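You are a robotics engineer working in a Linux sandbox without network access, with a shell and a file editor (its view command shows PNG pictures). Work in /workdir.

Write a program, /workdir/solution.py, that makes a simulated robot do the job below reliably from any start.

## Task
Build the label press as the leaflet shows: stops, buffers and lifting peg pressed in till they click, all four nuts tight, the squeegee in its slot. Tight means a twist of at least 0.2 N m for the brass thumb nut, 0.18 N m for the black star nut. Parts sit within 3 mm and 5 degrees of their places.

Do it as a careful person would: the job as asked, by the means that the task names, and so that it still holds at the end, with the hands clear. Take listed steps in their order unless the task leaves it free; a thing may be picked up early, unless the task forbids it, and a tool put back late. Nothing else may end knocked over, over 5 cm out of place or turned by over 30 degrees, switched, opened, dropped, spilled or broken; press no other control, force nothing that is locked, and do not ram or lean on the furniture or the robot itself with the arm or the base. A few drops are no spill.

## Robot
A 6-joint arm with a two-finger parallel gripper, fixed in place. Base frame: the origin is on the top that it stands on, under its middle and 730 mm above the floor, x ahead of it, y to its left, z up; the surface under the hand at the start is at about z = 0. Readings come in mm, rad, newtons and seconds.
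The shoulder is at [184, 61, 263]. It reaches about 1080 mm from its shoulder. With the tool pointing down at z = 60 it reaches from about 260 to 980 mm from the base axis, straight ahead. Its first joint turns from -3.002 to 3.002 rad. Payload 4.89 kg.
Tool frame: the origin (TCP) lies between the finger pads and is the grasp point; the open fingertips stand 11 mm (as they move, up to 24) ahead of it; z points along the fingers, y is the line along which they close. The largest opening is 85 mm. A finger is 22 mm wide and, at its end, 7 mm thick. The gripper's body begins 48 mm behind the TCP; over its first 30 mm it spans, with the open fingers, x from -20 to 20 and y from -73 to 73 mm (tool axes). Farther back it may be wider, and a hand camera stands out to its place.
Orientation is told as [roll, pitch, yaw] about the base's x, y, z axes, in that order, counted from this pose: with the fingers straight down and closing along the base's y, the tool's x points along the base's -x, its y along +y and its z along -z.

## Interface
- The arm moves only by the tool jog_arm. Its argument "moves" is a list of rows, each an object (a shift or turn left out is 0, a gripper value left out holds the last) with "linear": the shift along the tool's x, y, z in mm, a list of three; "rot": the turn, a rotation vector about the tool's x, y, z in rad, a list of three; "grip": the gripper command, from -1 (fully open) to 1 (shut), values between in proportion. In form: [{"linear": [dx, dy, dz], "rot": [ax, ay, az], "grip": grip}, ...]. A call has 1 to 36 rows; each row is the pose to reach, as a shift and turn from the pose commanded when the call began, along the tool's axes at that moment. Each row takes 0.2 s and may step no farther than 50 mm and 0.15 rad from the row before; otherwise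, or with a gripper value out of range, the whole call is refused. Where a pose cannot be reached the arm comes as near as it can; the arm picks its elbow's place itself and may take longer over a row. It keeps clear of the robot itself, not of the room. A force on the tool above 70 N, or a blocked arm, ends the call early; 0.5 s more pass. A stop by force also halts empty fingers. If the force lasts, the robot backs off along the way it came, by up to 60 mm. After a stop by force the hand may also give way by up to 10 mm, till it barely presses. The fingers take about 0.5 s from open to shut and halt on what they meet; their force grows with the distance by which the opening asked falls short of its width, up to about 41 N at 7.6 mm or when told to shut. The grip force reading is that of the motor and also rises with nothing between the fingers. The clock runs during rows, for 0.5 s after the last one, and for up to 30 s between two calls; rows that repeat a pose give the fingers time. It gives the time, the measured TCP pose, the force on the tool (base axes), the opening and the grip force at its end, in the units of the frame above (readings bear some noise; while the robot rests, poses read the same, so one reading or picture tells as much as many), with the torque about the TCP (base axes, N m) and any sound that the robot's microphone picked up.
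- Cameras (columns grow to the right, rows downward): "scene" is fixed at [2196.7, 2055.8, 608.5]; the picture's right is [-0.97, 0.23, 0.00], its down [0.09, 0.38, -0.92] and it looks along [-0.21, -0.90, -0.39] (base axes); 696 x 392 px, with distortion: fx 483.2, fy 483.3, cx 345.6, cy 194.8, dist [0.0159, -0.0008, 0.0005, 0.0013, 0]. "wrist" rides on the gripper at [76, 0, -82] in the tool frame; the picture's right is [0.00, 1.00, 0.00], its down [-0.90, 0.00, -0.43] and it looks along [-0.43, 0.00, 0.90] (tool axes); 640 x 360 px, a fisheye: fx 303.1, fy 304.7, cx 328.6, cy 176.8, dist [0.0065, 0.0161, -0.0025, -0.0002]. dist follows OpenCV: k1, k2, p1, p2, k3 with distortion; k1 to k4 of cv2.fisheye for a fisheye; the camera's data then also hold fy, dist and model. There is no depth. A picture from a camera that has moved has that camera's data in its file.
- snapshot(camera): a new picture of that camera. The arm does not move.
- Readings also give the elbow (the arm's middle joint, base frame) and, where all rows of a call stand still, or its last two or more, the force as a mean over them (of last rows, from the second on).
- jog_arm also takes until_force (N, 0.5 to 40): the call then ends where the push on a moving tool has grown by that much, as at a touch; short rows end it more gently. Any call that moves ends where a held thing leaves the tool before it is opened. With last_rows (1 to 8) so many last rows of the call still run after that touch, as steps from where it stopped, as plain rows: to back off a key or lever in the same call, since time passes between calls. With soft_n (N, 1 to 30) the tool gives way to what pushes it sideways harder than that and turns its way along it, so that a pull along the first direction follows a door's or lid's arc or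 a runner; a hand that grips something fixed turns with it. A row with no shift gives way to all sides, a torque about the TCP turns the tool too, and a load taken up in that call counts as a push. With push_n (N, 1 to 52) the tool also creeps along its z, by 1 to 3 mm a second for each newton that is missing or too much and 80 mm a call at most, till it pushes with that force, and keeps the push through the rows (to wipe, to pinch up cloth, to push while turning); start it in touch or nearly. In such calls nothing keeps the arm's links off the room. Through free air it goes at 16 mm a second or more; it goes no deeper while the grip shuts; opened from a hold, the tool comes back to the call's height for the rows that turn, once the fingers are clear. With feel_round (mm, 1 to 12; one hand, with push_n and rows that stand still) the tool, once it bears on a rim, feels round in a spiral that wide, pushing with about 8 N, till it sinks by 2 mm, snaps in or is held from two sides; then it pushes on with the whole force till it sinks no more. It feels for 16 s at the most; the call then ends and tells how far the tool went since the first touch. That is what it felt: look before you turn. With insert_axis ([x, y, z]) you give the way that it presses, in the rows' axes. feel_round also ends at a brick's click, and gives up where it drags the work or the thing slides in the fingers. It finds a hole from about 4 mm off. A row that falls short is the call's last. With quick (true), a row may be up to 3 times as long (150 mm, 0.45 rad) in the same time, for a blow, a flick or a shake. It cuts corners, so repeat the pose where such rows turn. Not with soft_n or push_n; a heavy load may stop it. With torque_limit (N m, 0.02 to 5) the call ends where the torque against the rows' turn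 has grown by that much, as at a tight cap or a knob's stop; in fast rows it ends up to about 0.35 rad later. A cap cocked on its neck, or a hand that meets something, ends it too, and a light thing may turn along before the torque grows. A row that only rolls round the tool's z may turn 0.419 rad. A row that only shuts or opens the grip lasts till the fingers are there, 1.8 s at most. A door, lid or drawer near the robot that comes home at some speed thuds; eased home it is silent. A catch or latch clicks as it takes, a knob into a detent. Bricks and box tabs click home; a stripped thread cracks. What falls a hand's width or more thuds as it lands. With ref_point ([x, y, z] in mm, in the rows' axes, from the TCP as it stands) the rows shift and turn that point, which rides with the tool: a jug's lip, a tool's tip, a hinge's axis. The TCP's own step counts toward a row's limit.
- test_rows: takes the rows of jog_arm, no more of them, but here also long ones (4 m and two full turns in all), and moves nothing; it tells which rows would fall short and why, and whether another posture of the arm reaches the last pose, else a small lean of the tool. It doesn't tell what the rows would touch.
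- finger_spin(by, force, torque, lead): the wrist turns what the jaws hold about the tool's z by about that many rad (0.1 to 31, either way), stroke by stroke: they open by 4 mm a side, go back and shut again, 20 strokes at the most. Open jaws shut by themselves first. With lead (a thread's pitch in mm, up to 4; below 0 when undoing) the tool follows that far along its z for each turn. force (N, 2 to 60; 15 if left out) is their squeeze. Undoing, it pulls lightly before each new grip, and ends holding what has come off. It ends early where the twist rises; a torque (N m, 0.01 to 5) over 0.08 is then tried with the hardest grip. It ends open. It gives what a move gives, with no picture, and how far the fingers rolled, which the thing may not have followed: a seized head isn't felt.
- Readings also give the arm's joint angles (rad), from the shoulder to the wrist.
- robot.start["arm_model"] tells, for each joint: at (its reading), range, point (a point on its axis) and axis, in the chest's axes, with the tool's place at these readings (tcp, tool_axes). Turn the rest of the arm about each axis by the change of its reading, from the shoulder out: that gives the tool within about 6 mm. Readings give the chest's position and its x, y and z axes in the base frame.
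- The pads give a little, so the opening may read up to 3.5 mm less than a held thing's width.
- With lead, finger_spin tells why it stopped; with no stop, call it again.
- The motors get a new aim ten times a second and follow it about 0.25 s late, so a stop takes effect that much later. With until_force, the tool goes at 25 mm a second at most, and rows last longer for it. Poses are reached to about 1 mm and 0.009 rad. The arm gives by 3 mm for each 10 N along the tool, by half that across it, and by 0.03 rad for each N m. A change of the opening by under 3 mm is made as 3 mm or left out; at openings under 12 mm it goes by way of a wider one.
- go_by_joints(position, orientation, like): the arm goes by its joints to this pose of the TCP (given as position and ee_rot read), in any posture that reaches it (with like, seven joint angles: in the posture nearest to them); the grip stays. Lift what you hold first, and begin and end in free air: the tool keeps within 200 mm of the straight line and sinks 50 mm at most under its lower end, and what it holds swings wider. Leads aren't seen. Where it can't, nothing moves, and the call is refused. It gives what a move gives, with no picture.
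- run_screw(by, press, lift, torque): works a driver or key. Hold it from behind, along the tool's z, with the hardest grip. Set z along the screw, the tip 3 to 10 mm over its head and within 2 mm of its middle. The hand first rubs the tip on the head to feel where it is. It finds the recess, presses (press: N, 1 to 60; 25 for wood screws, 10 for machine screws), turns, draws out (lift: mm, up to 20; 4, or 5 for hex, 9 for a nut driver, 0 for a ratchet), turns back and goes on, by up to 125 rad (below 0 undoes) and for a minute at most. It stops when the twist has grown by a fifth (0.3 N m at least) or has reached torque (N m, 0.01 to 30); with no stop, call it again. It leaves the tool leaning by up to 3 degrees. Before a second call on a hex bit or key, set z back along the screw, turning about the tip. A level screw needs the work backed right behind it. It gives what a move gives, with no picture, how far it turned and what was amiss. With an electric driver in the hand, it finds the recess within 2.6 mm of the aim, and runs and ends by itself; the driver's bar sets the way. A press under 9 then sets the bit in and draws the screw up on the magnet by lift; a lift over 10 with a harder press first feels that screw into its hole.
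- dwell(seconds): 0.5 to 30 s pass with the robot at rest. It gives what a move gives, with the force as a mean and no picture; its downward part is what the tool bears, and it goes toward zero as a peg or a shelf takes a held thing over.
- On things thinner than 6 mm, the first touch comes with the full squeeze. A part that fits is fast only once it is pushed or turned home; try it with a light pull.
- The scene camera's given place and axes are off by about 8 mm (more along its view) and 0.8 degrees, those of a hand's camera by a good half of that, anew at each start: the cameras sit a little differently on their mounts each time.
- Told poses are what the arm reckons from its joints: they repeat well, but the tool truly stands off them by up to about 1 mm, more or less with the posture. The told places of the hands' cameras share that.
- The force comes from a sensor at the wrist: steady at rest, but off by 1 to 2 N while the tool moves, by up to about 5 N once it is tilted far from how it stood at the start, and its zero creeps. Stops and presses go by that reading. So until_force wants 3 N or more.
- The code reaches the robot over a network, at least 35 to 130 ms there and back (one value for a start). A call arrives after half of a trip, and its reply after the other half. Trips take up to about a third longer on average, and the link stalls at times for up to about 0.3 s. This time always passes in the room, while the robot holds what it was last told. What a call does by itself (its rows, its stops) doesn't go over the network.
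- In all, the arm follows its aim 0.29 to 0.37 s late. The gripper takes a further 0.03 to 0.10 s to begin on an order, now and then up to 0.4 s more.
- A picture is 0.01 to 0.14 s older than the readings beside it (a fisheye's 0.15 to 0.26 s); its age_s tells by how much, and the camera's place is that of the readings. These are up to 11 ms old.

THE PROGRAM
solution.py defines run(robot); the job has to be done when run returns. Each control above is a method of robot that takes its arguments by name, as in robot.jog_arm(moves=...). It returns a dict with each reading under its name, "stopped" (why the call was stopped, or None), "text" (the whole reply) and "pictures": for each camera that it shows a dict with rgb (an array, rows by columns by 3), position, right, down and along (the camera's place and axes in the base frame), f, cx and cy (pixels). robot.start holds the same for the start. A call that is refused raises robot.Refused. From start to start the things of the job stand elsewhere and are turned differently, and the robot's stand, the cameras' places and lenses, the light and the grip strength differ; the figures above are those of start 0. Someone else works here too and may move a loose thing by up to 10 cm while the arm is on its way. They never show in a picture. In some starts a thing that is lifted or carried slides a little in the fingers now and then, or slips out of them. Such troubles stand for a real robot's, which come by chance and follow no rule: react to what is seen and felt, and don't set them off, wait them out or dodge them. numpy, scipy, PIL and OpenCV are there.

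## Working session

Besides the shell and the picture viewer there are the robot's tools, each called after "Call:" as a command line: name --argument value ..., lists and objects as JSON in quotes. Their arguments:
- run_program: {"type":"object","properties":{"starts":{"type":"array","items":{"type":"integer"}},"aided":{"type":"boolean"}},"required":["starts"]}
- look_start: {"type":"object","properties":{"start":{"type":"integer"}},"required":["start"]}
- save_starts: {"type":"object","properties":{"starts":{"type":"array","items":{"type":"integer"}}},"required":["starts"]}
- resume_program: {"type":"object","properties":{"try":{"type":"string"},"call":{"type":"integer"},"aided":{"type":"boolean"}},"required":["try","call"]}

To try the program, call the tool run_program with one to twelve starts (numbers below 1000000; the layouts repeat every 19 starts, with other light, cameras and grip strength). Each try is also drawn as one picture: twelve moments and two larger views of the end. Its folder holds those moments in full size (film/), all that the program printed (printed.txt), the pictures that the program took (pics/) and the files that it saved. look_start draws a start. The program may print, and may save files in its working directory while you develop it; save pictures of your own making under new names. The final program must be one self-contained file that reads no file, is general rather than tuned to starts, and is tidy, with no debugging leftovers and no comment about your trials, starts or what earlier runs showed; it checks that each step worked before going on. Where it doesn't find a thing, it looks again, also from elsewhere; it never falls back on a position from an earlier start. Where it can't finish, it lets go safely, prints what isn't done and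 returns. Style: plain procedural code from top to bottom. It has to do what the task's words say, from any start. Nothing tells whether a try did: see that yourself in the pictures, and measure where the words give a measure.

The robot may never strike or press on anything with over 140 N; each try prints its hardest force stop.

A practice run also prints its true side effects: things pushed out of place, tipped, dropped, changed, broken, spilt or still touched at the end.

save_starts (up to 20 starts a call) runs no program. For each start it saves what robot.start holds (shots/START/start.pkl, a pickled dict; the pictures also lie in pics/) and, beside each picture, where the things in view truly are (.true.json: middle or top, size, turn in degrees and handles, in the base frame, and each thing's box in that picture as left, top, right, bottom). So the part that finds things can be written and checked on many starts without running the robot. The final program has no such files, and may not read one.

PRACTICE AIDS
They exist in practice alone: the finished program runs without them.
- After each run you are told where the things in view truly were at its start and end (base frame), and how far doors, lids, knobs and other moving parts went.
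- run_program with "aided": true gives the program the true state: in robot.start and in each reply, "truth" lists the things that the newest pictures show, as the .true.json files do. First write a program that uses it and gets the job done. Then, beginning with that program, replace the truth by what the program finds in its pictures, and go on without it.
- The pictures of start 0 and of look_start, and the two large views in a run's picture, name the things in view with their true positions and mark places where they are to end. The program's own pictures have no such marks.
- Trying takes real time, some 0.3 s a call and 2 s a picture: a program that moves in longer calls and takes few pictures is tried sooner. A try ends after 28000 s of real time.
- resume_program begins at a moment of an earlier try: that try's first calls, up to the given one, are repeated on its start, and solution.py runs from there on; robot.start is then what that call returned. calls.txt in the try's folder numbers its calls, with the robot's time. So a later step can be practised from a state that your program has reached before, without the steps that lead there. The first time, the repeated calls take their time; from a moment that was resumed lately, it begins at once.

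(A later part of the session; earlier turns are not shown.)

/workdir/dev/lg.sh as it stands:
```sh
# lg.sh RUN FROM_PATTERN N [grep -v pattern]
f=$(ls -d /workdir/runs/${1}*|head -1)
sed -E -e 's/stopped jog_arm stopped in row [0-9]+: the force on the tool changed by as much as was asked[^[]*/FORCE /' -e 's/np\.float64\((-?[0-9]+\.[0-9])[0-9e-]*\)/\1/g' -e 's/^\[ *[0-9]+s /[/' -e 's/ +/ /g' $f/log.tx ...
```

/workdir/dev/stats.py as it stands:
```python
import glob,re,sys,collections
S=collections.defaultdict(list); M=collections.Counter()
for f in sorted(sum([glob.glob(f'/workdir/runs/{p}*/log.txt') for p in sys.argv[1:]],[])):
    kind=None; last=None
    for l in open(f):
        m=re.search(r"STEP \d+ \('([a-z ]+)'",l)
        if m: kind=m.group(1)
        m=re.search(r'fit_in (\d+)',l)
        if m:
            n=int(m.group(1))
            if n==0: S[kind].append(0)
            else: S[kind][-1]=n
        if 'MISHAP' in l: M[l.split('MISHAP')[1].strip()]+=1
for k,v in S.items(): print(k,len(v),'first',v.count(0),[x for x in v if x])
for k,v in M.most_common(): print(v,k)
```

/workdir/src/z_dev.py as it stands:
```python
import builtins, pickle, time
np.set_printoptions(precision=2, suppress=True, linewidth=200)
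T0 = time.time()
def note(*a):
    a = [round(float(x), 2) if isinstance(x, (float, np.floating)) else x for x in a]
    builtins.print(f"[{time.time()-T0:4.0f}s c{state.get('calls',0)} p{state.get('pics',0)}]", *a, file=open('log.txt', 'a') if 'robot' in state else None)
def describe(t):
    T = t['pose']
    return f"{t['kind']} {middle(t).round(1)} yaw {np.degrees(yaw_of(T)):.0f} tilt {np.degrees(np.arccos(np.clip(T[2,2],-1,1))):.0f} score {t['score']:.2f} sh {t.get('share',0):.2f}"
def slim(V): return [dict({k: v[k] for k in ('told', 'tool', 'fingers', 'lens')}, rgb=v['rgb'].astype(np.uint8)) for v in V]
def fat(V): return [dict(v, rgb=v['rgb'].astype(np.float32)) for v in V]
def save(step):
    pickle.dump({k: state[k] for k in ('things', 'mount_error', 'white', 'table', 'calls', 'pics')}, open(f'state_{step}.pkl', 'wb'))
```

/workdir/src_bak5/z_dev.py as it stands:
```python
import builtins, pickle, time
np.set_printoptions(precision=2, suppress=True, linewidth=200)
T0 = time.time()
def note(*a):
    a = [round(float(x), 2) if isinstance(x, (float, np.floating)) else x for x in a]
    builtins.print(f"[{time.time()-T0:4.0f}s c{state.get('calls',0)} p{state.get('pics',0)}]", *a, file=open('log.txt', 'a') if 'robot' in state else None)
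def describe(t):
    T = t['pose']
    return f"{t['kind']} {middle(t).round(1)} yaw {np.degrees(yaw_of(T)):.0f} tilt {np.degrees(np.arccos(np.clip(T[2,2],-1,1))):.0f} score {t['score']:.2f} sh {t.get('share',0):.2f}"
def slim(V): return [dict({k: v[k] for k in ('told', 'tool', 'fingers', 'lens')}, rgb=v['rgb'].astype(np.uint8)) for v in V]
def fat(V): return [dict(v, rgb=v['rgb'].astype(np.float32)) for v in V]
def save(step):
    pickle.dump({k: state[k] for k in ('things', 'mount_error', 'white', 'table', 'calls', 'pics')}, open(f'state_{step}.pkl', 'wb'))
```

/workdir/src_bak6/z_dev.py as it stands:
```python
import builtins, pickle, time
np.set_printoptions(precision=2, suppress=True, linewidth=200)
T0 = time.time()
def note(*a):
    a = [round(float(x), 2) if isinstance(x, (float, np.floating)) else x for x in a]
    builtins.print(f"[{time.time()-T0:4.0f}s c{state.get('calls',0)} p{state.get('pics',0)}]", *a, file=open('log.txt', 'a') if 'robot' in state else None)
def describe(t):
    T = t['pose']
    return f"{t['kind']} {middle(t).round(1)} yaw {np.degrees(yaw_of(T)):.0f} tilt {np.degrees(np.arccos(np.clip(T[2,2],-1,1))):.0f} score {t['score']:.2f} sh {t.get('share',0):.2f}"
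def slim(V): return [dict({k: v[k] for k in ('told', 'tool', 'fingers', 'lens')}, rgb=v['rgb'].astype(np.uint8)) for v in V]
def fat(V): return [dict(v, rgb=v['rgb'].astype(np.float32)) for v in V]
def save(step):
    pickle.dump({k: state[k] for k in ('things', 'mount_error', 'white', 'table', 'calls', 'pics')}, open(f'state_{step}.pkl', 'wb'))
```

Call:
run_program --starts '[249,268,219,220,222,223]'

```text
start 249: the program ran to its end; ended at 1679 s after 617 calls; force stops 2, the hardest at 70 N; side effects: none; picture: runs/066_start249/film.png
truly, at the start (base frame, mm): press base middle [466.0, -426.0, 26.0], turned -91.0 degrees; blue shim middle [416.0, -229.0, 20.0], turned 90.0 degrees; white bearing block middle [329.0, -194.0, 16.0], turned -180.0 degrees; keeper plate middle [416.0, -109.0, 21.0], turned 90.0 degrees; blue shim middle [416.0, -169.0, 20.0], turned 90.0 degrees; white bearing block middle [323.0, -107.0, 16.0], turned -67.0 degrees; keeper plate middle [416.0, -49.0, 21.0], turned 90.0 degrees; hinge bar middle [523.0, -728.0, 31.0], turned 91.0 degrees; label screen middle [346.0, -859.0, 18.0], turned -41.0 degrees; orange clamp strip middle [590.0, -727.0, 21.0], turned 91.0 degrees; small squeegee middle [387.0, -699.0, 38.0], turned -102.0 degrees; red lay stop middle [398.0, -264.0, 16.0], turned 172.0 degrees; red lay stop middle [530.0, -101.0, 16.0], turned 47.0 degrees; red lay stop middle [342.0, -247.0, 16.0], turned -163.0 degrees; black buffer middle [562.0, -160.0, 23.0], turned -65.0 degrees; black buffer middle [490.0, -108.0, 18.0], turned 70.0 degrees
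truly, at the end (base frame, mm): press base middle [466.0, -424.0, 26.0], turned -90.0 degrees; white bearing block middle [561.0, -324.0, 26.0], turned -90.0 degrees; keeper plate middle [560.0, -526.0, 38.0], turned 90.0 degrees; blue shim middle [560.0, -526.0, 17.0], turned 89.0 degrees; white bearing block middle [560.0, -526.0, 26.0], turned -91.0 degrees; keeper plate middle [562.0, -325.0, 38.0], turned 89.0 degrees; hinge bar middle [543.0, -426.0, 41.0], turned -90.0 degrees; label screen middle [446.0, -425.0, 36.0], turned -90.0 degrees; orange clamp strip middle [530.0, -426.0, 49.0], turned 90.0 degrees; small squeegee middle [401.0, -531.0, 43.0], turned -91.0 degrees; brass thumb nut middle [582.0, -526.0, 50.0], turned 104.0 degrees; brass thumb nut middle [584.0, -324.0, 50.0], turned 72.0 degrees; black star nut middle [530.0, -381.0, 61.0], turned -163.0 degrees; yellow lifting peg middle [362.0, -425.0, 52.0], turned 29.0 degrees; screen board middle [440.0, -729.0, 12.0], turned 91.0 degrees; press leaflet middle [131.0, -389.0, 133.0], turned 91.0 degrees
stop: the stop is not where it was put
stop: the stop is not where it was put
keeper: the keeper has shifted in the fingers
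keeper: the hand was stopped as it rose
The press is built.

start 268: the program ran to its end; ended at 1596 s after 580 calls; force stops 0; side effects: none; picture: runs/066_start268/film.png
truly, at the start (base frame, mm): press base middle [467.0, -426.0, 26.0], turned -91.0 degrees; blue shim middle [417.0, -229.0, 20.0], turned 90.0 degrees; white bearing block middle [330.0, -194.0, 16.0], turned -180.0 degrees; keeper plate middle [417.0, -109.0, 21.0], turned 90.0 degrees; blue shim middle [417.0, -169.0, 20.0], turned 90.0 degrees; white bearing block middle [324.0, -107.0, 16.0], turned -67.0 degrees; keeper plate middle [417.0, -49.0, 21.0], turned 90.0 degrees; hinge bar middle [523.0, -728.0, 31.0], turned 91.0 degrees; label screen middle [346.0, -860.0, 18.0], turned -41.0 degrees; orange clamp strip middle [590.0, -727.0, 21.0], turned 91.0 degrees; small squeegee middle [387.0, -700.0, 38.0], turned -102.0 degrees; red lay stop middle [399.0, -264.0, 16.0], turned 172.0 degrees; red lay stop middle [531.0, -101.0, 16.0], turned 47.0 degrees; red lay stop middle [343.0, -247.0, 16.0], turned -163.0 degrees; black buffer middle [563.0, -160.0, 23.0], turned -65.0 degrees; black buffer middle [491.0, -109.0, 18.0], turned 70.0 degrees
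truly, at the end (base frame, mm): press base middle [466.0, -425.0, 26.0], turned -90.0 degrees; white bearing block middle [563.0, -325.0, 26.0], turned -91.0 degrees; keeper plate middle [561.0, -526.0, 38.0], turned 90.0 degrees; blue shim middle [560.0, -526.0, 17.0], turned 90.0 degrees; white bearing block middle [561.0, -527.0, 26.0], turned -91.0 degrees; keeper plate middle [562.0, -325.0, 38.0], turned 89.0 degrees; hinge bar middle [544.0, -425.0, 41.0], turned -90.0 degrees; label screen middle [446.0, -424.0, 36.0], turned -90.0 degrees; orange clamp strip middle [530.0, -424.0, 49.0], turned 90.0 degrees; small squeegee middle [401.0, -531.0, 43.0], turned -91.0 degrees; brass thumb nut middle [583.0, -527.0, 50.0], turned 95.0 degrees; brass thumb nut middle [584.0, -325.0, 50.0], turned 33.0 degrees; black star nut middle [531.0, -379.0, 61.0], turned -136.0 degrees; yellow lifting peg middle [362.0, -424.0, 52.0], turned 51.0 degrees; screen board middle [440.0, -729.0, 12.0], turned 91.0 degrees; press leaflet middle [132.0, -389.0, 133.0], turned 91.0 degrees
The press is built.

start 219: the program ran to its end; ended at 1732 s after 585 calls; force stops 0; side effects: none; picture: runs/066_start219/film.png
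truly, at the start (base frame, mm): press base middle [442.0, -439.0, 26.0], turned 90.0 degrees; blue shim middle [404.0, -215.0, 20.0], turned 91.0 degrees; white bearing block middle [325.0, -253.0, 16.0], turned -160.0 degrees; keeper plate middle [403.0, -95.0, 21.0], turned 91.0 degrees; blue shim middle [403.0, -155.0, 20.0], turned 91.0 degrees; white bearing block middle [313.0, -42.0, 16.0], turned 13.0 degrees; keeper plate middle [402.0, -35.0, 21.0], turned 91.0 degrees; hinge bar middle [428.0, -700.0, 31.0], turned -8.0 degrees; label screen middle [366.0, -865.0, 18.0], turned -78.0 degrees; orange clamp strip middle [591.0, -707.0, 19.0], turned 96.0 degrees; small squeegee middle [362.0, -634.0, 38.0], turned 90.0 degrees; red lay stop middle [494.0, -250.0, 16.0], turned 164.0 degrees; red lay stop middle [348.0, -187.0, 16.0], turned 161.0 degrees; red lay stop middle [519.0, -154.0, 16.0], turned -88.0 degrees; black buffer middle [520.0, -104.0, 18.0], turned 75.0 degrees; black buffer middle [547.0, -57.0, 23.0], turned 91.0 degrees
truly, at the end (base frame, mm): press base middle [441.0, -438.0, 26.0], turned 90.0 degrees; blue shim middle [345.0, -538.0, 16.0], turned 90.0 degrees; white bearing block middle [346.0, -336.0, 26.0], turned -90.0 degrees; keeper plate middle [346.0, -336.0, 38.0], turned 89.0 degrees; blue shim middle [346.0, -336.0, 16.0], turned 90.0 degrees; white bearing block middle [345.0, -538.0, 26.0], turned 90.0 degrees; keeper plate middle [345.0, -538.0, 38.0], turned 89.0 degrees; hinge bar middle [363.0, -437.0, 41.0], turned 90.0 degrees; label screen middle [460.0, -436.0, 36.0], turned 90.0 degrees; orange clamp strip middle [377.0, -436.0, 49.0], turned 90.0 degrees; small squeegee middle [506.0, -331.0, 43.0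], turned 89.0 degrees; brass thumb nut middle [323.0, -538.0, 49.0], turned 1.0 degrees; brass thumb nut middle [324.0, -336.0, 50.0], turned 49.0 degrees; black star nut middle [376.0, -392.0, 61.0], turned -104.0 degrees; black star nut middle [376.0, -482.0, 61.0], turned -51.0 degrees; yellow lifting peg middle [544.0, -436.0, 52.0], turned 47.0 degrees
truly, parts that move: white proof box left lid wing turns from 90 (shut) to 0 (open) degrees: 0 at the start, 0 to 0 on the way, 0 at the end; white proof box left side turns from 90 (shut) to 0 (open) degrees: 0 at the start, 0 to 0 on the way, 0 at the end; white proof box back wall turns from 90 (shut) to 0 (open) degrees: -0 at the start, -0 to -0 on the way, -0 at the end; white proof box lid turns from 90 (shut) to 0 (open) degrees: 0 at the start, 0 to 0 on the way, 0 at the end; white proof box lid flap turns from 90 (shut) to 0 (open) degrees: 0 at the start, 0 to 0 on the way, 0 at the end; white proof box right lid wing turns from 90 (shut) to 0 (open) degrees: 0 at the start, 0 to 0 on the way, 0 at the end; white proof box front wall turns from 90 (shut) to 0 (open) degrees: -0 at the start, -0 to -0 on the way, -0 at the end
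The press is built.

start 220: the program ran to its end; ended at 1615 s after 583 calls; force stops 0; side effects: none; picture: runs/066_start220/film.png
truly, at the start (base frame, mm): press base middle [442.0, -339.0, 26.0], turned 90.0 degrees; blue shim middle [417.0, -129.0, 20.0], turned 90.0 degrees; white bearing block middle [338.0, -83.0, 16.0], turned -139.0 degrees; keeper plate middle [417.0, -9.0, 21.0], turned 90.0 degrees; blue shim middle [417.0, -69.0, 20.0], turned 90.0 degrees; white bearing block middle [333.0, 61.0, 16.0], turned 0.0 degrees; keeper plate middle [417.0, 51.0, 21.0], turned 90.0 degrees; hinge bar middle [525.0, -646.0, 31.0], turned 86.0 degrees; label screen middle [359.0, -731.0, 18.0], turned -88.0 degrees; orange clamp strip middle [623.0, -624.0, 16.0], turned -80.0 degrees; small squeegee middle [335.0, -557.0, 38.0], turned 102.0 degrees; red lay stop middle [562.0, -149.0, 22.0], turned 90.0 degrees; red lay stop middle [562.0, -105.0, 22.0], turned 90.0 degrees; red lay stop middle [562.0, -61.0, 22.0], turned 90.0 degrees; black buffer middle [562.0, -17.0, 23.0], turned 90.0 degrees; black buffer middle [562.0, 27.0, 23.0], turned 90.0 degrees
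truly, at the end (base frame, mm): press base middle [441.0, -338.0, 26.0], turned 89.0 degrees; keeper plate middle [347.0, -236.0, 38.0], turned 91.0 degrees; white bearing block middle [345.0, -438.0, 26.0], turned 90.0 degrees; keeper plate middle [345.0, -437.0, 38.0], turned 89.0 degrees; hinge bar middle [363.0, -337.0, 41.0], turned 90.0 degrees; label screen middle [460.0, -337.0, 36.0], turned 89.0 degrees; orange clamp strip middle [376.0, -336.0, 49.0], turned -90.0 degrees; small squeegee middle [507.0, -231.0, 43.0], turned 89.0 degrees; brass thumb nut middle [325.0, -235.0, 50.0], turned 32.0 degrees; black star nut middle [377.0, -382.0, 61.0], turned 33.0 degrees; black star nut middle [377.0, -292.0, 61.0], turned -43.0 degrees; yellow lifting peg middle [545.0, -339.0, 52.0], turned 45.0 degrees; press leaflet middle [125.0, -356.0, 133.0], turned 85.0 degrees; fittings board middle [442.0, -39.0, 11.0], turned 90.0 degrees; screen board middle [443.0, -641.0, 12.0], turned 86.0 degrees
truly, parts that move: white proof box left side turns from 90 (shut) to 0 (open) degrees: 0 at the start, 0 to 0 on the way, 0 at the end; white proof box left lid wing turns from 90 (shut) to 0 (open) degrees: 0 at the start, 0 to 0 on the way, 0 at the end; white proof box lid flap turns from 90 (shut) to 0 (open) degrees: 0 at the start, 0 to 0 on the way, 0 at the end
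block: the fingers did not get the block
strip: the strip does not go in
The press is built.

start 222: the program ran to its end; ended at 1629 s after 544 calls; force stops 0; side effects: none; picture: runs/066_start222/film.png
truly, at the start (base frame, mm): press base middle [442.0, -439.0, 26.0], turned 90.0 degrees; blue shim middle [411.0, -227.0, 20.0], turned 89.0 degrees; white bearing block middle [325.0, -190.0, 16.0], turned 179.0 degrees; keeper plate middle [414.0, -107.0, 21.0], turned 89.0 degrees; blue shim middle [413.0, -167.0, 20.0], turned 89.0 degrees; white bearing block middle [328.0, -80.0, 16.0], turned 179.0 degrees; keeper plate middle [415.0, -47.0, 21.0], turned 89.0 degrees; hinge bar middle [522.0, -762.0, 31.0], turned 91.0 degrees; label screen middle [350.0, -839.0, 18.0], turned -57.0 degrees; orange clamp strip middle [589.0, -761.0, 21.0], turned 91.0 degrees; small squeegee middle [381.0, -685.0, 38.0], turned 96.0 degrees; red lay stop middle [526.0, -265.0, 16.0], turned 95.0 degrees; red lay stop middle [557.0, -206.0, 22.0], turned 89.0 degrees; red lay stop middle [475.0, -195.0, 16.0], turned 110.0 degrees; black buffer middle [559.0, -118.0, 23.0], turned 89.0 degrees; black buffer middle [357.0, -12.0, 18.0], turned 103.0 degrees
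truly, at the end (base frame, mm): press base middle [442.0, -438.0, 26.0], turned 89.0 degrees; blue shim middle [346.0, -537.0, 17.0], turned 90.0 degrees; white bearing block middle [345.0, -538.0, 26.0], turned -91.0 degrees; keeper plate middle [348.0, -336.0, 38.0], turned 89.0 degrees; blue shim middle [348.0, -336.0, 17.0], turned 89.0 degrees; white bearing block middle [348.0, -335.0, 26.0], turned 89.0 degrees; keeper plate middle [345.0, -537.0, 38.0], turned 89.0 degrees; hinge bar middle [364.0, -436.0, 41.0], turned 89.0 degrees; label screen middle [461.0, -437.0, 36.0], turned 89.0 degrees; orange clamp strip middle [377.0, -436.0, 49.0], turned 90.0 degrees; small squeegee middle [507.0, -331.0, 43.0], turned 89.0 degrees; brass thumb nut middle [323.0, -537.0, 50.0], turned -105.0 degrees; brass thumb nut middle [326.0, -335.0, 50.0], turned 111.0 degrees; black star nut middle [377.0, -482.0, 61.0], turned -12.0 degrees; black star nut middle [378.0, -392.0, 61.0], turned 67.0 degrees; yellow lifting peg middle [545.0, -438.0, 53.0], turned 43.0 degrees
truly, parts that move: white proof box left side turns from 90 (shut) to 0 (open) degrees: 0 at the start, 0 to 0 on the way, 0 at the end; white proof box left lid wing turns from 90 (shut) to 0 (open) degrees: 0 at the start, 0 to 0 on the way, 0 at the end; white proof box lid flap turns from 90 (shut) to 0 (open) degrees: 0 at the start, 0 to 0 on the way, 0 at the end; white proof box lid turns from 90 (shut) to 0 (open) degrees: 0 at the start, 0 to 0 on the way, 0 at the end; white proof box right lid wing turns from 90 (shut) to 0 (open) degrees: 0 at the start, 0 to 0 on the way, 0 at the end; white proof box back wall turns from 90 (shut) to 0 (open) degrees: -0 at the start, -0 to -0 on the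 way, -0 at the end
The press is built.

start 223: the program ran to its end; ended at 1575 s after 544 calls; force stops 0; side effects: none; picture: runs/066_start223/film.png
truly, at the start (base frame, mm): press base middle [442.0, -439.0, 26.0], turned 90.0 degrees; blue shim middle [417.0, -229.0, 20.0], turned 90.0 degrees; white bearing block middle [330.0, -194.0, 16.0], turned 180.0 degrees; keeper plate middle [417.0, -109.0, 21.0], turned 90.0 degrees; blue shim middle [417.0, -169.0, 20.0], turned 90.0 degrees; white bearing block middle [326.0, -109.0, 16.0], turned -77.0 degrees; keeper plate middle [417.0, -49.0, 21.0], turned 90.0 degrees; hinge bar middle [515.0, -770.0, 31.0], turned 92.0 degrees; label screen middle [327.0, -854.0, 18.0], turned -153.0 degrees; orange clamp strip middle [620.0, -741.0, 4.0], turned 87.0 degrees; small squeegee middle [418.0, -677.0, 38.0], turned 113.0 degrees; red lay stop middle [562.0, -249.0, 22.0], turned 90.0 degrees; red lay stop middle [441.0, -263.0, 16.0], turned 138.0 degrees; black buffer middle [368.0, -269.0, 18.0], turned -76.0 degrees; black buffer middle [562.0, -73.0, 23.0], turned 90.0 degrees; brass thumb nut middle [501.0, -256.0, 17.0], turned -151.0 degrees
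truly, at the end (base frame, mm): press base middle [442.0, -438.0, 26.0], turned 90.0 degrees; blue shim middle [346.0, -538.0, 17.0], turned 90.0 degrees; white bearing block middle [346.0, -538.0, 26.0], turned 90.0 degrees; keeper plate middle [348.0, -336.0, 38.0], turned 90.0 degrees; blue shim middle [348.0, -336.0, 17.0], turned 89.0 degrees; white bearing block middle [347.0, -336.0, 26.0], turned -90.0 degrees; keeper plate middle [346.0, -538.0, 38.0], turned 90.0 degrees; hinge bar middle [364.0, -439.0, 41.0], turned 90.0 degrees; label screen middle [461.0, -438.0, 36.0], turned 90.0 degrees; orange clamp strip middle [378.0, -438.0, 49.0], turned 90.0 degrees; small squeegee middle [507.0, -331.0, 43.0], turned -90.0 degrees; brass thumb nut middle [325.0, -336.0, 50.0], turned 51.0 degrees; brass thumb nut middle [324.0, -538.0, 50.0], turned 69.0 degrees; black star nut middle [378.0, -484.0, 61.0], turned 88.0 degrees; black star nut middle [378.0, -394.0, 61.0], turned 176.0 degrees; yellow lifting peg middle [545.0, -437.0, 52.0], turned -97.0 degrees
truly, parts that move: white proof box left side turns from 90 (shut) to 0 (open) degrees: 0 at the start, 0 to 0 on the way, 0 at the end; white proof box left front ear turns from 90 (shut) to 0 (open) degrees: -0 at the start, -0 to -0 on the way, -0 at the end
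block: the block is not where it was
The press is built.
```

```bash
cd /workdir; grep -n "" runs/066_start249/log.txt | sed -n '28,135p' | grep -v "    press " | cut -c1-230 | sed 's/stopped jog_arm stopped in row//; s/the force on the tool changed by as much as was asked; the commanded pose now lies on the row.s line, as far along as the tool got/touch/'; echo; bash dev/lg.sh 066_start220 "STEP 15" 60 "refit\|press \|stopped" | cut -c1-170
```

```text
28:[ 186s c53 p26] STEP 0 ('stop', 'base', (-28, -25, 14.0))
29:[ 191s c53 p26]   plan stop [ 338.5 -247.6   15.9] yaw 21 tilt 90 score 0.79 sh 0.80 (array([ 480.  , -212.  ,   15.85]), np.float64(19.7), np.float64(-0.0))
30:[ 202s c57 p27]    measure stop [0.49 0.04 0.01] [-0.5   1.47 25.71] 0.91 0.94 0.95
31:[ 204s c59 p27]    pick short -0.24 [0.1, -0.6, -0.3]
32:[ 206s c60 p27]    gap 20.1 19.7 [0.3, -0.4, -0.3]
33:[ 219s c67 p28]    measure stop [-1.6  -0.73  0.03] [-0.67 -0.01  8.17] 0.89 0.9 0.97
34:[ 220s c67 p28]   plan stop [ 478.2 -207.2   15.9] yaw 2 tilt 90 score 0.79 sh 0.80 ('goal', np.float64(13.7), np.float64(3.807068347930908))
35:[ 226s c72 p29]    measure stop [0.07 0.31 0.01] [-1.78 -0.07 -7.52] 0.76 0.77 0.96
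36:[ 229s c74 p29]    pick short 0.53 [0.0, 0.0, -0.9]
37:[ 231s c75 p29]    gap 13.6 13.7 [-0.2, 0.3, -0.8]
38:[ 243s c79 p30]    refit base 1 [0.02 0.76 0.64] [ 0.63 -0.51 -0.83] 0.73
39:[ 243s c79 p30]    measure stop [-0.36 -0.13  0.38] [ 0.37 -0.5  -0.  ] 0.48 0.59 0.67
40:[ 246s c81 p30]     5: touch [513.8, -397.2, 43.2] [-2.6, 0.8, -1.5]
41:[ 246s c81 p30]    fit_in 0 (0, 0) left 7.41 depth 4.01 [-2.6, 0.8, -1.5] [-0.14, -0.1, 0.12]
42:[ 254s c82 p30]     2: the force on the tool passed its limit at 70 N (the readings are from after the stop); the commanded pose is now the measured one [515.3, -397.4, 39.8] [-4.1, -0.3, 1.1]
43:[ 254s c82 p30]    felt [ 1.08 -0.43  4.01] [-4.1, -0.3, 1.1]
44:[ 258s c85 p31]    refit base 1 [ 0.21 -0.18 -0.41] [-0.64 -1.2  -1.83] 0.78
45:[ 258s c85 p31]    measure stop [-0.09 -0.17  1.16] [ 0.15 -2.81  0.  ] 0.87 0.91 0.91
46:[ 264s c90 p31]     6: touch [495.1, -400.3, 50.6] [0.1, -0.3, 0.7]
52:[ 274s c96 p31] STEP 1 ('stop', 'base', (-28, 25, 14.0))
53:[ 275s c96 p31]   plan stop [ 394.2 -263.    15.9] yaw -1 tilt 90 score 0.68 sh 0.73 (array([ 480.  , -212.  ,   15.85]), np.float64(19.7), np.float64(-0.0))
54:[ 281s c101 p32]    measure stop [-0.55  1.41  0.02] [-0.16 -1.98 -8.17] 0.74 0.77 0.92
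55:[ 283s c103 p32]    pick short 0.45 [-0.5, -0.6, 0.3]
56:[ 284s c104 p32]    gap 20.4 19.7 [-0.5, -0.7, 0.0]
57:[ 297s c111 p33]    measure stop [-0.39 -0.17  0.01] [ -0.64   0.02 -60.49] 0.27 0.49 0.29
58:[ 297s c111 p33]   MISHAP the stop is not where it was put
59:[ 302s c117 p35]    refit base 2 [-0.28 -0.47  0.  ] [-0.34  1.1   2.7 ] 0.84
60:[ 305s c121 p37]    measure stop [-0.54  0.03  1.24] [-1.46  0.04 13.98] 0.15 0.29 0.27
61:[ 305s c121 p37]    search stop [ 479.84 -206.5 ] 51.85 ['stop [532.5 -97.1  16.4] yaw -133 tilt 93 score 0.69 sh 0.78', 'stop [ 475.5 -207.    16.7] yaw -91 tilt 93 score 0.75 sh 0.85']
62:[ 306s c121 p37]   plan stop [ 475.5 -207.    16.7] yaw -91 tilt 93 score 0.75 sh 0.85 ('goal', np.float64(13.7), np.float64(4.464584827423096))
63:[ 310s c125 p38]    measure stop [-0.3  -0.13  0.  ] [-1.86  0.07  8.87] 0.87 0.87 0.98
64:[ 312s c127 p38]    pick short 0.23 [0.4, 0.6, -1.5]
65:[ 315s c128 p38]    gap 13.6 13.7 [0.2, 0.7, -1.4]
66:[ 327s c132 p39]    refit base 2 [-0.21  0.79  0.46] [-0.72 -0.02 -3.14] 0.7
67:[ 327s c132 p39]    slid [-0.83 -0.58 -2.1 ] 0.24 0.74
68:[ 327s c132 p39]    measure stop [ 0.05 -0.14 -0.01] [-0.03  0.01  0.  ] 0.65 0.85 0.58
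69:[ 330s c134 p39]    fit_in 0 (0, 0) left 5.74 depth 4.66 [-2.1, 0.4, -1.6] [-0.11, -0.16, 0.13]
70:[ 341s c135 p39]     2: the force on the tool passed its limit at 70 N (the readings are from after the stop); the commanded pose is now the measured one [512.6, -446.8, 40.3] [-3.1, -0.1, -0.7]
71:[ 341s c135 p39]    felt [0.51 0.13 1.44] [-3.1, -0.1, -0.7]
72:[ 343s c138 p40]    refit base 2 [ 0.31 -0.36 -0.52] [ 0.57 -0.82 -0.05] 0.79
73:[ 343s c138 p40]    measure stop [-0.09  0.06  1.11] [-1.97 -1.32  0.  ] 0.89 0.94 0.9
74:[ 350s c143 p40]     6: touch [493.4, -451.0, 50.7] [-0.3, -0.4, 0.0]
80:[ 360s c149 p40] STEP 2 ('stop', 'base', (30, -53, 14.0))
81:[ 361s c149 p40]   plan stop [532.5 -97.1  16.4] yaw -133 tilt 93 score 0.69 sh 0.78 (array([ 480.  , -204.  ,   15.85]), np.float64(7.6), np.float64(-0.0))
82:[ 366s c154 p41]    measure stop [-0.54  1.15  0.01] [ 0.45 -0.37 13.37] 0.9 0.93 0.95
83:[ 369s c156 p41]    pick short -0.33 [-0.1, -0.2, -0.6]
84:[ 371s c157 p41]    gap 7.5 7.6 [-0.1, -0.2, -0.5]
85:[ 381s c161 p41]     13: touch [480.6, -215.3, 35.7] [-0.1, -0.2, -0.2]
86:[ 384s c164 p42]    measure stop [ 1.17  1.13 -0.  ] [  -1.87   -0.23 -100.34] 0.2 0.36 0.29
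87:[ 384s c164 p42]   MISHAP the stop is not where it was put
88:[ 390s c170 p44]    refit base 3 [-0.3  -0.44  0.04] [-0.15  0.77  2.6 ] 0.85
89:[ 393s c174 p46]    measure stop [ 0.45  0.38 -0.82] [-5.79 -0.23 -9.58] 0.27 0.46 0.34
90:[ 393s c174 p46]    search stop [ 479.84 -198.5 ] 51.85 ['stop [ 483.2 -197.8   16.2] yaw -89 tilt 93 score 0.77 sh 0.84']
91:[ 395s c174 p46]   plan stop [ 483.2 -197.8   16.2] yaw -89 tilt 93 score 0.77 sh 0.84 (array([ 561.2, -247.6,   21. ]), np.float64(13.7), np.float64(3.7882332801818848))
92:[ 400s c178 p47]    measure stop [ 0.76 -0.28 -0.02] [-0.36  0.11 37.2 ] 0.82 0.86 0.91
93:[ 403s c180 p47]    pick short -0.03 [0.0, -0.4, -0.3]
94:[ 404s c181 p47]    gap 13.6 13.7 [0.1, -0.1, -0.5]
95:[ 411s c185 p48]    refit fittings board 1 [ 0.01 -0.39  0.2 ] [-1.19 -2.01  1.97] 0.97
96:[ 411s c185 p48]    measure stop [ 0.18  0.59 -0.08] [-0.31  0.12  0.  ] 0.64 0.85 0.57
97:[ 414s c187 p48]    fit_in 0 (0, 0) left 4.35 depth 3.99 [-3.1, 0.7, -2.2] [-0.04, -0.04, 0.03]
98:[ 417s c190 p49]    measure stop [-0.04 -0.52 -0.  ] [-2.04 -1.63 -0.  ] 0.83 0.89 0.87
99:[ 418s c190 p49]   plan stop [ 561.2 -248.1   26.5] yaw 167 tilt 0 score 0.77 sh 0.84 ('goal', np.float64(13.7), np.float64(-0.0))
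100:[ 422s c195 p50]    measure stop [ 0.38  0.04 -0.02] [-1.69 -0.15 -0.05] 0.84 0.95 0.79
101:[ 424s c197 p50]    pick short 0.32 [-0.1, -0.2, -0.3]
102:[ 426s c198 p50]    gap 13.6 13.7 [0.0, -0.1, -0.1]
103:[ 432s c202 p51]    refit base 3 [-0.28 -0.05  0.21] [0.36 0.32 1.17] 0.81
104:[ 432s c202 p51]    measure stop [ 0.83 -0.05  0.  ] [-0.97  0.16 -0.01] 0.52 0.6 0.74
105:[ 436s c204 p51]     7: touch [437.9, -363.4, 42.5] [-0.4, 0.0, 0.1]
106:[ 436s c204 p51]    fit_in 0 (0, 0) left 0.98 depth -0.7 [-0.4, 0.0, 0.1] [-0.04, -0.05, 0.01]
107:[ 439s c207 p52]    refit base 3 [ 0.18 -0.34 -0.03] [ 0.67 -0.25  0.05] 0.86
108:[ 439s c207 p52]    measure stop [ 0.29 -0.08  1.23] [-1.42  0.25 -0.  ] 0.88 0.9 0.96
109:[ 444s c212 p52]     7: touch [438.1, -371.6, 50.6] [-0.2, 0.0, 0.6]
116:[ 455s c219 p52] STEP 3 ('buffer', 'base', (104, -60, 14.0))
117:[ 458s c219 p52]   plan buffer [ 561.4 -159.1   27.5] yaw 0 tilt 0 score 0.91 sh 0.98 ('goal', np.float64(18.0), np.float64(-0.0))
118:[ 464s c224 p53]    measure buffer [ 0.12  0.45 -0.02] [ 0.33 -0.83 -0.  ] 0.91 1.0 0.83
119:[ 467s c226 p53]    pick short -0.39 [-0.3, -0.2, -0.1]
120:[ 469s c227 p53]    gap 17.3 18.0 [-0.3, 0.1, 0.1]
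121:[ 476s c231 p54]    refit base 4 [-0.12 -0.33 -0.12] [-0.11  0.29 -0.34] 0.91
122:[ 476s c231 p54]    measure buffer [ 0.44  0.65 -0.  ] [-0.34  0.07 -0.  ] 0.92 1.0 0.85
123:[ 480s c233 p54]     7: touch [363.8, -363.7, 42.3] [0.3, -0.5, 0.6]
124:[ 480s c233 p54]    fit_in 0 (0, 0) left 0.98 depth -0.7 [0.3, -0.5, 0.6] [0.07, 0.05, 0.03]
125:[ 483s c236 p55]    refit base 4 [-0.1  -0.15  0.26] [-0.06  0.19 -1.19] 0.85
126:[ 483s c236 p55]    measure buffer [-0.2  -0.18  1.74] [ 1.58 -1.85  0.  ] 0.89 0.93 0.92
127:[ 488s c241 p55]     7: touch [363.8, -362.8, 52.2] [-0.3, 0.0, 0.6]
133:[ 498s c247 p55] STEP 4 ('buffer', 'base', (104, 60, 14.0))
134:[ 498s c247 p55]   plan buffer [ 491.  -103.6   18. ] yaw -111 tilt 90 score 0.89 sh 0.90 ('goal', np.float64(18.0), np.float64(2.3118228912353516))
135:[ 502s c252 p56]    measure buffer [ 1.13 -1.44  0.02] [  0.3   -0.1  -12.21] 0.99 1.0 0.97

[c390 p80] STEP 15 ('strip', 'hinge bar', (31, 0, 26))
[c390 p80] plan strip [ 622.9 -624.5 13.7] yaw 10 tilt 5 score 0.41 sh 0.53 ('goal', 20.0, -0.0)
[c395 p81] measure strip [ 0.43 -0.73 -0.02] [ 1.4 0.74 -2.63] 0.33 0.42 0.62
[c397 p81] pick short -0.41 [0.1, 0.0, -0.5]
[c398 p81] gap 21.1 20.0 [0.3, 0.7, 1.0]
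[c401 p82] measure strip [-0.44 -0.07 0. ] [-2.35 0.04 1.04] 0.23 0.3 0.59
[c403 p82] FORCE [377.7, -336.4, 83.5] [1.0, -0.3, 0.4]
[c403 p82] fit_in 0 (0, 0) left 12.56 depth -0.7 [1.0, -0.3, 0.4] [-0.09, -0.02, 0.01]
[c405 p83] measure strip [-0.05 -0.14 0.01] [-2.82 0.04 5.93] 0.31 0.39 0.63
[c407 p83] FORCE [377.6, -336.5, 88.9] [1.7, -0.2, -1.9]
[c407 p83] fit_in 1 (0, 0) left 18.02 depth -0.7 [1.7, -0.2, -1.9] [-0.02, -0.07, 0.1]
[c410 p83] FORCE [378.3, -336.7, 83.4] [0.8, 0.5, 1.0]
[c410 p83] fit_in 2 [1. 0.] left 12.52 depth -0.7 [0.8, 0.5, 1.0] [-0.16, -0.04, 0.06]
[c413 p83] FORCE [377.8, -336.0, 83.1] [0.7, 0.0, 0.4]
[c413 p83] fit_in 3 [0.5 0.87] left 12.22 depth -0.7 [0.7, 0.0, 0.4] [-0.09, 0.0, 0.05]
[c416 p83] FORCE [377.3, -336.3, 89.0] [0.7, 0.2, -0.4]
[c416 p83] fit_in 4 [-0.5 0.87] left 18.12 depth -0.7 [0.7, 0.2, -0.4] [-0.02, -0.05, 0.06]
[c419 p83] FORCE [377.0, -336.3, 89.1] [0.6, 0.7, 0.2]
[c419 p83] fit_in 5 [-1. 0.] left 18.22 depth -0.7 [0.6, 0.7, 0.2] [-0.13, -0.04, 0.04]
[c422 p83] FORCE [376.9, -337.7, 89.3] [0.6, 0.7, 0.3]
[c422 p83] fit_in 6 [-0.5 -0.87] left 18.42 depth -0.7 [0.6, 0.7, 0.3] [-0.14, -0.07, 0.05]
[c425 p83] FORCE [378.0, -336.6, 83.0] [1.0, -0.1, 0.2]
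[c425 p83] fit_in 7 [ 0.5 -0.87] left 11.0 depth -0.7 [1.0, -0.1, 0.2] [-0.05, -0.01, 0.06]
[c428 p83] FORCE [378.6, -335.9, 82.7] [-0.4, -0.3, 0.9]
[c428 p83] fit_in 8 [2. 0.] left 10.7 depth -0.7 [-0.4, -0.3, 0.9] [-0.1, -0.02, 0.0]
[c431 p83] FORCE [378.1, -335.7, 86.2] [1.3, -2.4, -2.0]
[c431 p83] fit_in 9 [1.62 1.18] left 14.2 depth -0.7 [1.3, -2.4, -2.0] [-0.12, -0.05, 0.09]
[c434 p83] FORCE [377.7, -334.2, 88.4] [0.8, 0.3, -0.8]
[c434 p83] fit_in 10 [0.62 1.9 ] left 16.4 depth -0.7 [0.8, 0.3, -0.8] [-0.11, -0.06, 0.06]
[c437 p83] FORCE [377.6, -333.6, 88.7] [0.3, 0.6, 0.1]
[c437 p83] fit_in 11 [-0.62 1.9 ] left 16.7 depth -0.7 [0.3, 0.6, 0.1] [-0.11, -0.03, 0.05]
[c440 p83] FORCE [375.5, -334.8, 89.6] [-0.2, 0.3, -1.2]
[c440 p83] fit_in 12 [-1.62 1.18] left 17.6 depth -0.7 [-0.2, 0.3, -1.2] [-0.04, -0.03, 0.03]
[c443 p83] FORCE [375.1, -335.5, 89.2] [1.3, 0.2, 0.5]
[c443 p83] fit_in 13 [-2. 0.] left 17.2 depth -0.7 [1.3, 0.2, 0.5] [-0.16, -0.03, 0.06]
[c446 p83] FORCE [375.5, -337.4, 89.1] [1.1, 0.7, 0.4]
[c446 p83] fit_in 14 [-1.62 -1.18] left 17.1 depth -0.7 [1.1, 0.7, 0.4] [-0.09, 0.06, 0.05]
[c449 p83] FORCE [376.9, -337.2, 88.5] [1.0, 0.5, -0.3]
[c449 p83] fit_in 15 [-0.62 -1.9 ] left 16.5 depth -0.7 [1.0, 0.5, -0.3] [-0.11, 0.01, 0.05]
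[c452 p83] FORCE [378.3, -336.9, 82.1] [0.3, 0.1, 0.4]
[c452 p83] fit_in 16 [ 0.62 -1.9 ] left 10.1 depth -0.7 [0.3, 0.1, 0.4] [-0.1, -0.05, 0.03]
[c455 p83] FORCE [378.5, -336.5, 82.1] [-0.2, 0.6, 0.2]
[c455 p83] fit_in 17 [ 1.62 -1.18] left 10.1 depth -0.7 [-0.2, 0.6, 0.2] [-0.14, 0.01, 0.01]
[c456 p83] MISHAP the strip does not go in
[c471 p87] measure strip [-0.96 0.41 -0.72] [49.07 7.29 26.33] 0.0 0.17 0
[c471 p87] search strip [ 623.28 -626.61] 120.66 ['strip [ 636.4 -621.6 4. ] yaw 1 tilt 0 score 1.00 sh 1.00']
[c471 p87] plan strip [ 636.4 -621.6 4. ] yaw 1 tilt 0 score 1.00 sh 1.00 ('goal', 20.0, -0.0)
[c475 p88] measure strip [-0.04 -0.2 0.04] [-1.58 0.03 -2.76] 0.99 1.0 0.99
[c477 p88] pick short 0.76 [0.3, 0.4, 1.9]
[c478 p88] gap 19.9 20.0 [-0.9, 1.8, 3.0]
[c481 p89] measure strip [ 0.14 -0.05 -0. ] [ 0.67 -0.14 1. ] 0.88 0.9 0.96
[c483 p89] fit_in 0 (0, 0) left 0.33 depth -0.7 [0.3, 1.1, 2.6] [-0.16, 0.1, 0.0]
[c486 p90] measure strip [-0.15 0.17 1.72] [-12.6 -2.76 1.48] 0.82 0.83 0.96
[c486 p90] STEP 16 ('star nut', 'hinge bar', (31, -45, 34))
[c486 p90] plan star nut [500.5 -8.6 20. ] yaw 0 tilt 0 score 0.86 sh 0.91 ('goal', 25.2, -0.0)
[c490 p91] measure star nut [ 0.03 -0.19 0. ] [-2.22 0.73 0.01] 0.67 0.87 0.59
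[c492 p91] pick short -0.08 [-0.1, 0.6, -0.5]
[c493 p91] gap 25.2 25.2 [0.0, 0.5, -0.3]
[c496 p92] measure star nut [ 0.29 -0.13 0.02] [-0.53 -0.19 -0.01] 0.58 0.65 0.81
[c498 p92] FORCE [378.3, -379.1, 92.8] [0.1, -0.3, 0.2]
```

```bash
cd /workdir; cat src/e_arm.py src/f_move.py; cat build.py
```

```text
from d_find import *
# ---------------------------------------------------------------- arm

DOWN = np.diag([-1.0, 1, -1, 1])
FOOT = np.array([60.0, 0, 263])


class Mishap(Exception):
    """A step went otherwise than planned."""


def arm_at(T):
    """For tool poses: whether the arm reaches each, its last joint's angle there, and points along its links."""
    along = T[..., :3, 2]
    wrist3 = T[..., :3, 3] - 242 * along
    level = (wrist3 - FOOT) * (1, 1, 0)
    sine = np.minimum(134 / size(level), 0.99)[..., None]
    out = np.sqrt(1 - sine ** 2) * unit(level) - sine * np.cross(Z, unit(level))
    side = np.cross(Z, out)
    link = unit(np.cross(along, side))
    wrist2 = wrist3 - 100 * link
    wrist1 = wrist2 - 127 * side
    far, high = dot(wrist1 - FOOT, out), wrist1[..., 2] - FOOT[2]
    span = np.hypot(far, high)
    roll = np.arctan2(dot(np.cross(-link, T[..., :3, 0]), along), dot(-link, T[..., :3, 0]))
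    slope = np.arctan2(high, far) + np.arccos(np.clip((425 ** 2 + span ** 2 - 392 ** 2) / (2 * 425 * span), -1, 1))
    elbow = FOOT + 7 * side + 425 * (np.cos(slope)[..., None] * out + np.sin(slope)[..., None] * Z)
    forearm = np.linspace(elbow, wrist1, 12, axis=-2)
    housings = (wrist1 - 20 * side, wrist2), (wrist2 - 28 * link, wrist3 + 10 * link), (wrist3 - 20 * along, wrist3 + 100 * along)
    wrist = [np.linspace(*ends, 5, axis=-2) for ends in housings]
    camera_gap = size(forearm - (T[..., :3, :] @ (96, 0, -110, 1))[..., None, :]).min(-1)
    reached = ((size(level) > 200) & (span > 165) & (span < 790) & (far > np.where(high < -35, 290, 20))
               & (np.abs(roll) < 2.85) & (dot(along, side) > -0.73) & (camera_gap > 72) & (elbow[..., 0] > -85))
    return reached, roll, np.concatenate([forearm[..., 4:, :], *wrist], -2)


def hand_pose(position, yaw, lean=0.0):
    """The tool with its fingers down, turned by yaw and leaning about the line along which they close."""
    return flat(*position, yaw) @ pose(turn=(0, lean, 0)) @ DOWN


def tool():
    reading = state['reading']
    return pose(reading['position'], Rotation.from_euler('xyz', reading['ee_rot']).as_rotvec()) @ DOWN


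def call(control, **arguments):
    """Use one of the robot's controls; tells why it was stopped, or None."""
    try:
        state['reading'] = getattr(state['robot'], control)(**arguments)
    except state['robot'].Refused as refusal:
        raise Mishap(f'the robot refused: {refusal}') from None
    state['calls'] = state.get('calls', 0) + 1  # dev
    if state['reading']['stopped']: note('   stopped', control, state['reading']['stopped'], state['reading']['position'], state['reading']['contact_force'])  # dev
    state['clicked'] = state.get('clicked') or 'snap' in state['reading']['text']
    return state['reading']['stopped']


def lean_and_yaw(T):
    """Split a tool's orientation into a lean, as a level rotation vector, and a yaw within the wrist's range."""
    lean, expected = swing(-Z, T[:3, 2]), np.arctan2(T[1, 3], T[0, 3] - FOOT[0]) - 0.3 - arm_at(T)[1]
    return lean, expected + wrap(yaw_of(pose(turn=-lean) @ T @ DOWN) - expected)


def path(stations, pace):
    """Poses along straight lines through the stations, at most pace apart."""
    poses = stations[:1]
    for start, end in zip(stations, stations[1:]):
        (lean0, yaw0), (lean1, yaw1) = lean_and_yaw(start), lean_and_yaw(end)
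        shift, turn = end[:3, 3] - start[:3, 3], np.hypot(size(lean1 - lean0), yaw1 - yaw0)
        count = int(np.ceil(max(size(shift) / pace, turn / 0.135, 1)))
        poses += [pose(start[:3, 3] + t * shift, lean0 + t * (lean1 - lean0)) @ flat(0, 0, 0, yaw0 + t * (yaw1 - yaw0)) @ DOWN
                  for t in np.arange(1, count + 1) / count]
    return poses


def go(*targets, pace=45.0, rest=2, **options):
    """Move through the targets in straight lines; tells why the move was stopped, or None."""
    poses = path([tool(), *targets], pace)
    poses += poses[-1:] * rest
    for first in range(0, len(poses) - 1, 36):
        moves = [inv(poses[first]) @ T for T in poses[first + 1:first + 37]]
        if call('jog_arm', moves=[{'linear': M[:3, 3].tolist(), 'rot': turn_of(M).tolist()} for M in moves], **options):
            return state['reading']['stopped']
    return None


def set_gap(gap):
    call('jog_arm', moves=[{'grip': float(np.clip(1 - gap / 42.5, -1, 1))}] * 2)
    return state['reading']['finger_gap']


def look():
    picture = state['robot'].snapshot(camera='wrist')['pictures']['wrist']
    state['calls'], state['pics'] = state.get('calls', 0) + 1, state.get('pics', 0) + 1  # dev
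    return make_view(picture, tool(), state['reading']['finger_gap'])


def aimed(eye, point, yaw):
    """The tool's pose that puts the camera at eye, with a point in the middle of what the fingers leave of its view."""
    T = pose(turn=swing(-Z, unit(point - eye))) @ hand_pose((0, 0, 0), yaw, 0.3)
    return shifted(T, eye - apply(T, MOUNT[:3, 3]))
from e_arm import *
# ---------------------------------------------------------------- moving clear of things

CRUISE = 78.0
LINK = 40.0
LINK_HEIGHTS = np.repeat((78, 44), (13, 10))  # How far the points along the arm stay over things; the wrist bulges.
HAND_OUTLINE = skin(HAND_BODY + finger_shape(85)[:2], 45)
OUTLOOK = np.array([450.0, -420, 480])


def things(*kinds):
    return [thing for thing in state['things'] if thing['kind'] in kinds]


def scenery(*but):
    """The shapes of all that is known on the table, but for some things."""
    return shape_of(*(thing for thing in state['things'] if not any(thing is other for other in but)))


def room(points):
    """For sets of points, how near each set comes to the leaflet, its stand, or the wall at the table's end."""
    stand = moved([box(-3, 0, -210, 210, 0, 297)], LEAFLET_LEAN) + [box(-200, -133, -210, 210, 0, 265)]
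    shape = [solid for leaflet in things('leaflet') for solid in moved(stand, leaflet['pose'])]
    if 'table' in state:
        shape += moved([box(-1000, 1000, -1500, -620, 0, 1500)], state['table'])
    return distances(shape, points.reshape(-1, 3)).min(0).reshape(points.shape[:-1]).min(-1, initial=1e3)


def is_free(T, load=()):
    """Whether the arm reaches T with the hand, what it carries and its own links well clear of the leaflet and the wall."""
    reached, _, links = arm_at(T)
    points = apply(T, np.r_[HAND_OUTLINE, np.reshape(load, (-1, 3))])
    return reached and room(points) > 12 and room(links) > LINK + 10 and links[:, 2].min() > CRUISE + LINK


def raised(T, load=(), height=CRUISE):
    """The pose straight above T at which the hand and its load clear a height."""
    points = apply(T, np.r_[corners(HAND_BODY + finger_shape(0) + finger_shape(85)), np.reshape(load, (-1, 3))])
    return shifted(T, max(height - points[:, 2].min(), 0) * Z)


def route(start, target, load=()):
    """The stations of a way up from start, across, and down to the target, or None."""
    for height in CRUISE + np.array([0, 25, 55, 100, 160, 230]):
        first, last = raised(start, load, height), raised(target, load, height)
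        yaw = (lean_and_yaw(first)[1] + lean_and_yaw(last)[1]) / 2
        outside = raised(hand_pose((530, (first[1, 3] + last[1, 3]) / 2, 0), yaw), load, height)
        for stations in ([first, last], [first, outside, last]):
            way = [raised(T, load, height) for T in path(stations, 40)]
            if all(is_free(T, load) for T in way[1:]):
                return way + [target]
    return None


def travel(target, load=(), tolerance=5):
    stations = route(tool(), target, load)
    if stations is None:
        raise Mishap('there is no free way')
    if size(tool()[:3, 3] - stations[0][:3, 3]) > 3 and go(stations[0], pace=20, rest=0):
        raise Mishap('the hand was stopped as it rose')
    last_leg = size(target[:3, 3] - stations[-2][:3, 3]) > 3
    if go(*stations[1:-1], rest=0 if last_leg else 2) or last_leg and go(target, pace=15):
        raise Mishap('the hand was stopped on its way')
    if size(tool()[:3, 3] - target[:3, 3]) > tolerance:
        raise Mishap('the arm fell short')


def look_from(eye, point, yaw):
    """A view of a point from eye, or from nearer the middle of the table if need be, with the hand turned near a yaw."""
    eye, point = np.array(eye, float), np.array(point, float)
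    for inward in (0, 0.12, 0.25, 0.4, 0.6, 0.8):
        for turn in sorted(np.arange(-6, 6) * np.pi / 6, key=abs):
            T = aimed(eye + inward * (OUTLOOK - eye), point, yaw + turn)
            if is_free(T) and raised(T)[2, 3] == T[2, 3] and route(tool(), T):
                travel(T, tolerance=150)
                return look()
    raise Mishap('no place to look from')
"""python3 build.py [final] [tail.py]: joins src/*.py into solution.py"""
import glob,re,sys
final='final' in sys.argv; out=[]
for f in sorted(glob.glob('/workdir/src/[a-y]_*.py'))+([] if final else ['/workdir/src/z_dev.py'])+[a for a in sys.argv[1:] if a.endswith('.py')]:
    L=[l for l in open(f).read().rstrip('\n').split('\n') if not re.match(r'from [a-z]_\w+ import \*',l) and not (final and l.endswith('# dev'))]
    out.append('\n'.join(L))
text='\n\n\n'.join(out)+'\n'
open('/workdir/dev/lib.py' if 'lib' in sys.argv else '/workdir/solution.py','w').write(text)
```

```bash
cd /workdir; cat dev/seat.py; python3 dev/seat.py 066_start249 066_start268 066_start219 066_start220 066_start222 066_start223; python3 dev/stats.py 066 | tail -30
```

```text
"""contact sheet: of the wrist pictures shortly before the first nut is spun, the one that shows the peg holes best"""
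import sys,glob,json,cv2,numpy as np
out=[]
for run in sys.argv[1:]:
    names=[l.split()[3] for l in open(f'/workdir/runs/{run}/calls.txt')]
    spin=names.index('finger_spin')
    pics=sorted(glob.glob(f'/workdir/runs/{run}/pics/*wrist.png'),key=lambda x:int(x.split('/')[-1].split('_')[0]))
    n=names[:spin].count('snapshot')+1
    best=None
    for p in pics[n-19:n+8]:
        im=cv2.imread(p); b,g,r=[im[...,i].astype(int) for i in range(3)]
        m=((r>2.6*g)&(r>2.6*b)&(r>60)).astype(np.uint8)
        k,_,st,_=cv2.connectedComponentsWithStats(m)
        sc=min((st[1:,4]>25).sum(),3)*1e6+min(m.sum(),1500)
        if best is None or sc>best[0]: best=(sc,im,p)
    im=cv2.resize(best[1],None,fx=0.66,fy=0.66,interpolation=cv2.INTER_AREA)
    cv2.putText(im,run[4:]+' '+best[2].split('/')[-1][:3],(5,18),0,0.55,(0,255,255),2); out.append(im)
c=min(3,len(out))
while len(out)%c: out.append(0*out[0])
cv2.imwrite('/workdir/dev/v.png',np.vstack([np.hstack(out[i:i+c]) for i in range(0,len(out),c)]))
stop 25 first 25 []
buffer 12 first 12 []
shim 12 first 12 []
block 12 first 12 []
hinge bar 6 first 6 []
keeper 12 first 12 []
thumb nut 12 first 12 []
screen 6 first 6 []
strip 7 first 6 [17]
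star nut 12 first 11 [1]
lifting peg 6 first 6 []
squeegee 6 first 5 [2]
2 the stop is not where it was put
1 the fingers did not get the block
1 the strip does not go in
1 the block is not where it was
1 the keeper has shifted in the fingers
1 the hand was stopped as it rose
```

```bash
cd /workdir; python3 build.py final; python3 dev/unused.py; wc -l solution.py; grep -n "note(\|describe\|save\|pickle\|# dev\|open(\|import " solution.py; grep -n "#" solution.py | cut -c1-170; python3 -m pyflakes solution.py 2>/dev/null; awk 'length>130' solution.py | wc -l; cp solution.py dev/sol_final_067.py
```

```text
unused top ['run'] dups []
undefined set()
lines 1639 long []
1639 solution.py
7:import functools
9:import cv2
10:import numpy as np
11:from numpy.linalg import inv
12:from scipy.spatial.transform import Rotation
18:# ---------------------------------------------------------------- poses
74:# ---------------------------------------------------------------- shapes: lists of (sort, pose, half sizes)
172:# ---------------------------------------------------------------- the things of the job
224:# How many there are of each part, and its colour.
234:# The things that show their colour only in part: the colour, where it shows, and what covers it.
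241:# The turns that take a part from upright to the other ways in which it can come to rest.
247:# The steps in the leaflet's order: the part, the thing that it goes on, and its place on that thing.
261:# For each part: how high over its place it first meets the press, and from how high it may be left to slide home.
290:# ---------------------------------------------------------------- camera
345:# ---------------------------------------------------------------- measuring by edges
375:    if sort in ROUNDING:  # Only its outline shows.
457:# ---------------------------------------------------------------- finding by colour
459:# For each colour: its hue and the spread of that in degrees, and the saturations at which it begins and ends.
494:                saturation = saturation * (1 + 2 * ramp(value, 1.8, 2.3))  # Brass turns pale where it gleams.
697:    if kind in PEGS and T[2, 2] > 0.9:  # A peg stands upright only in a hole.
725:# ---------------------------------------------------------------- arm
825:# ---------------------------------------------------------------- moving clear of things
829:LINK_HEIGHTS = np.repeat((78, 44), (13, 10))  # How far the points along the arm stay over things; the wrist bulges.
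903:# ---------------------------------------------------------------- looking round
909:# For each board: the parts that it holds, its place along the table, and over what reach and from how high to look.
1058:# ---------------------------------------------------------------- choosing a grip
1061:TOPPLING = pose((0, 0, 8.3), (0, 0.97, 0))  # The strip, let go so, falls from its edge onto its face.
1064:# Where the fingers may take hold of each part: a solid, and the axis along which they close on it.
1292:# ---------------------------------------------------------------- handling a part
1294:# The slack and the reaches with which a held part is measured: where it was gripped, or wherever it may have slid.
1405:    if kind in NUTS:  # A nut goes only a little way onto its stud, so the stud's tip is felt first.
1417:        if host['kind'] == 'screen' and left() < entry + 1:  # The lifting peg fits too tightly to slide in.
1513:# ---------------------------------------------------------------- the job
0
```

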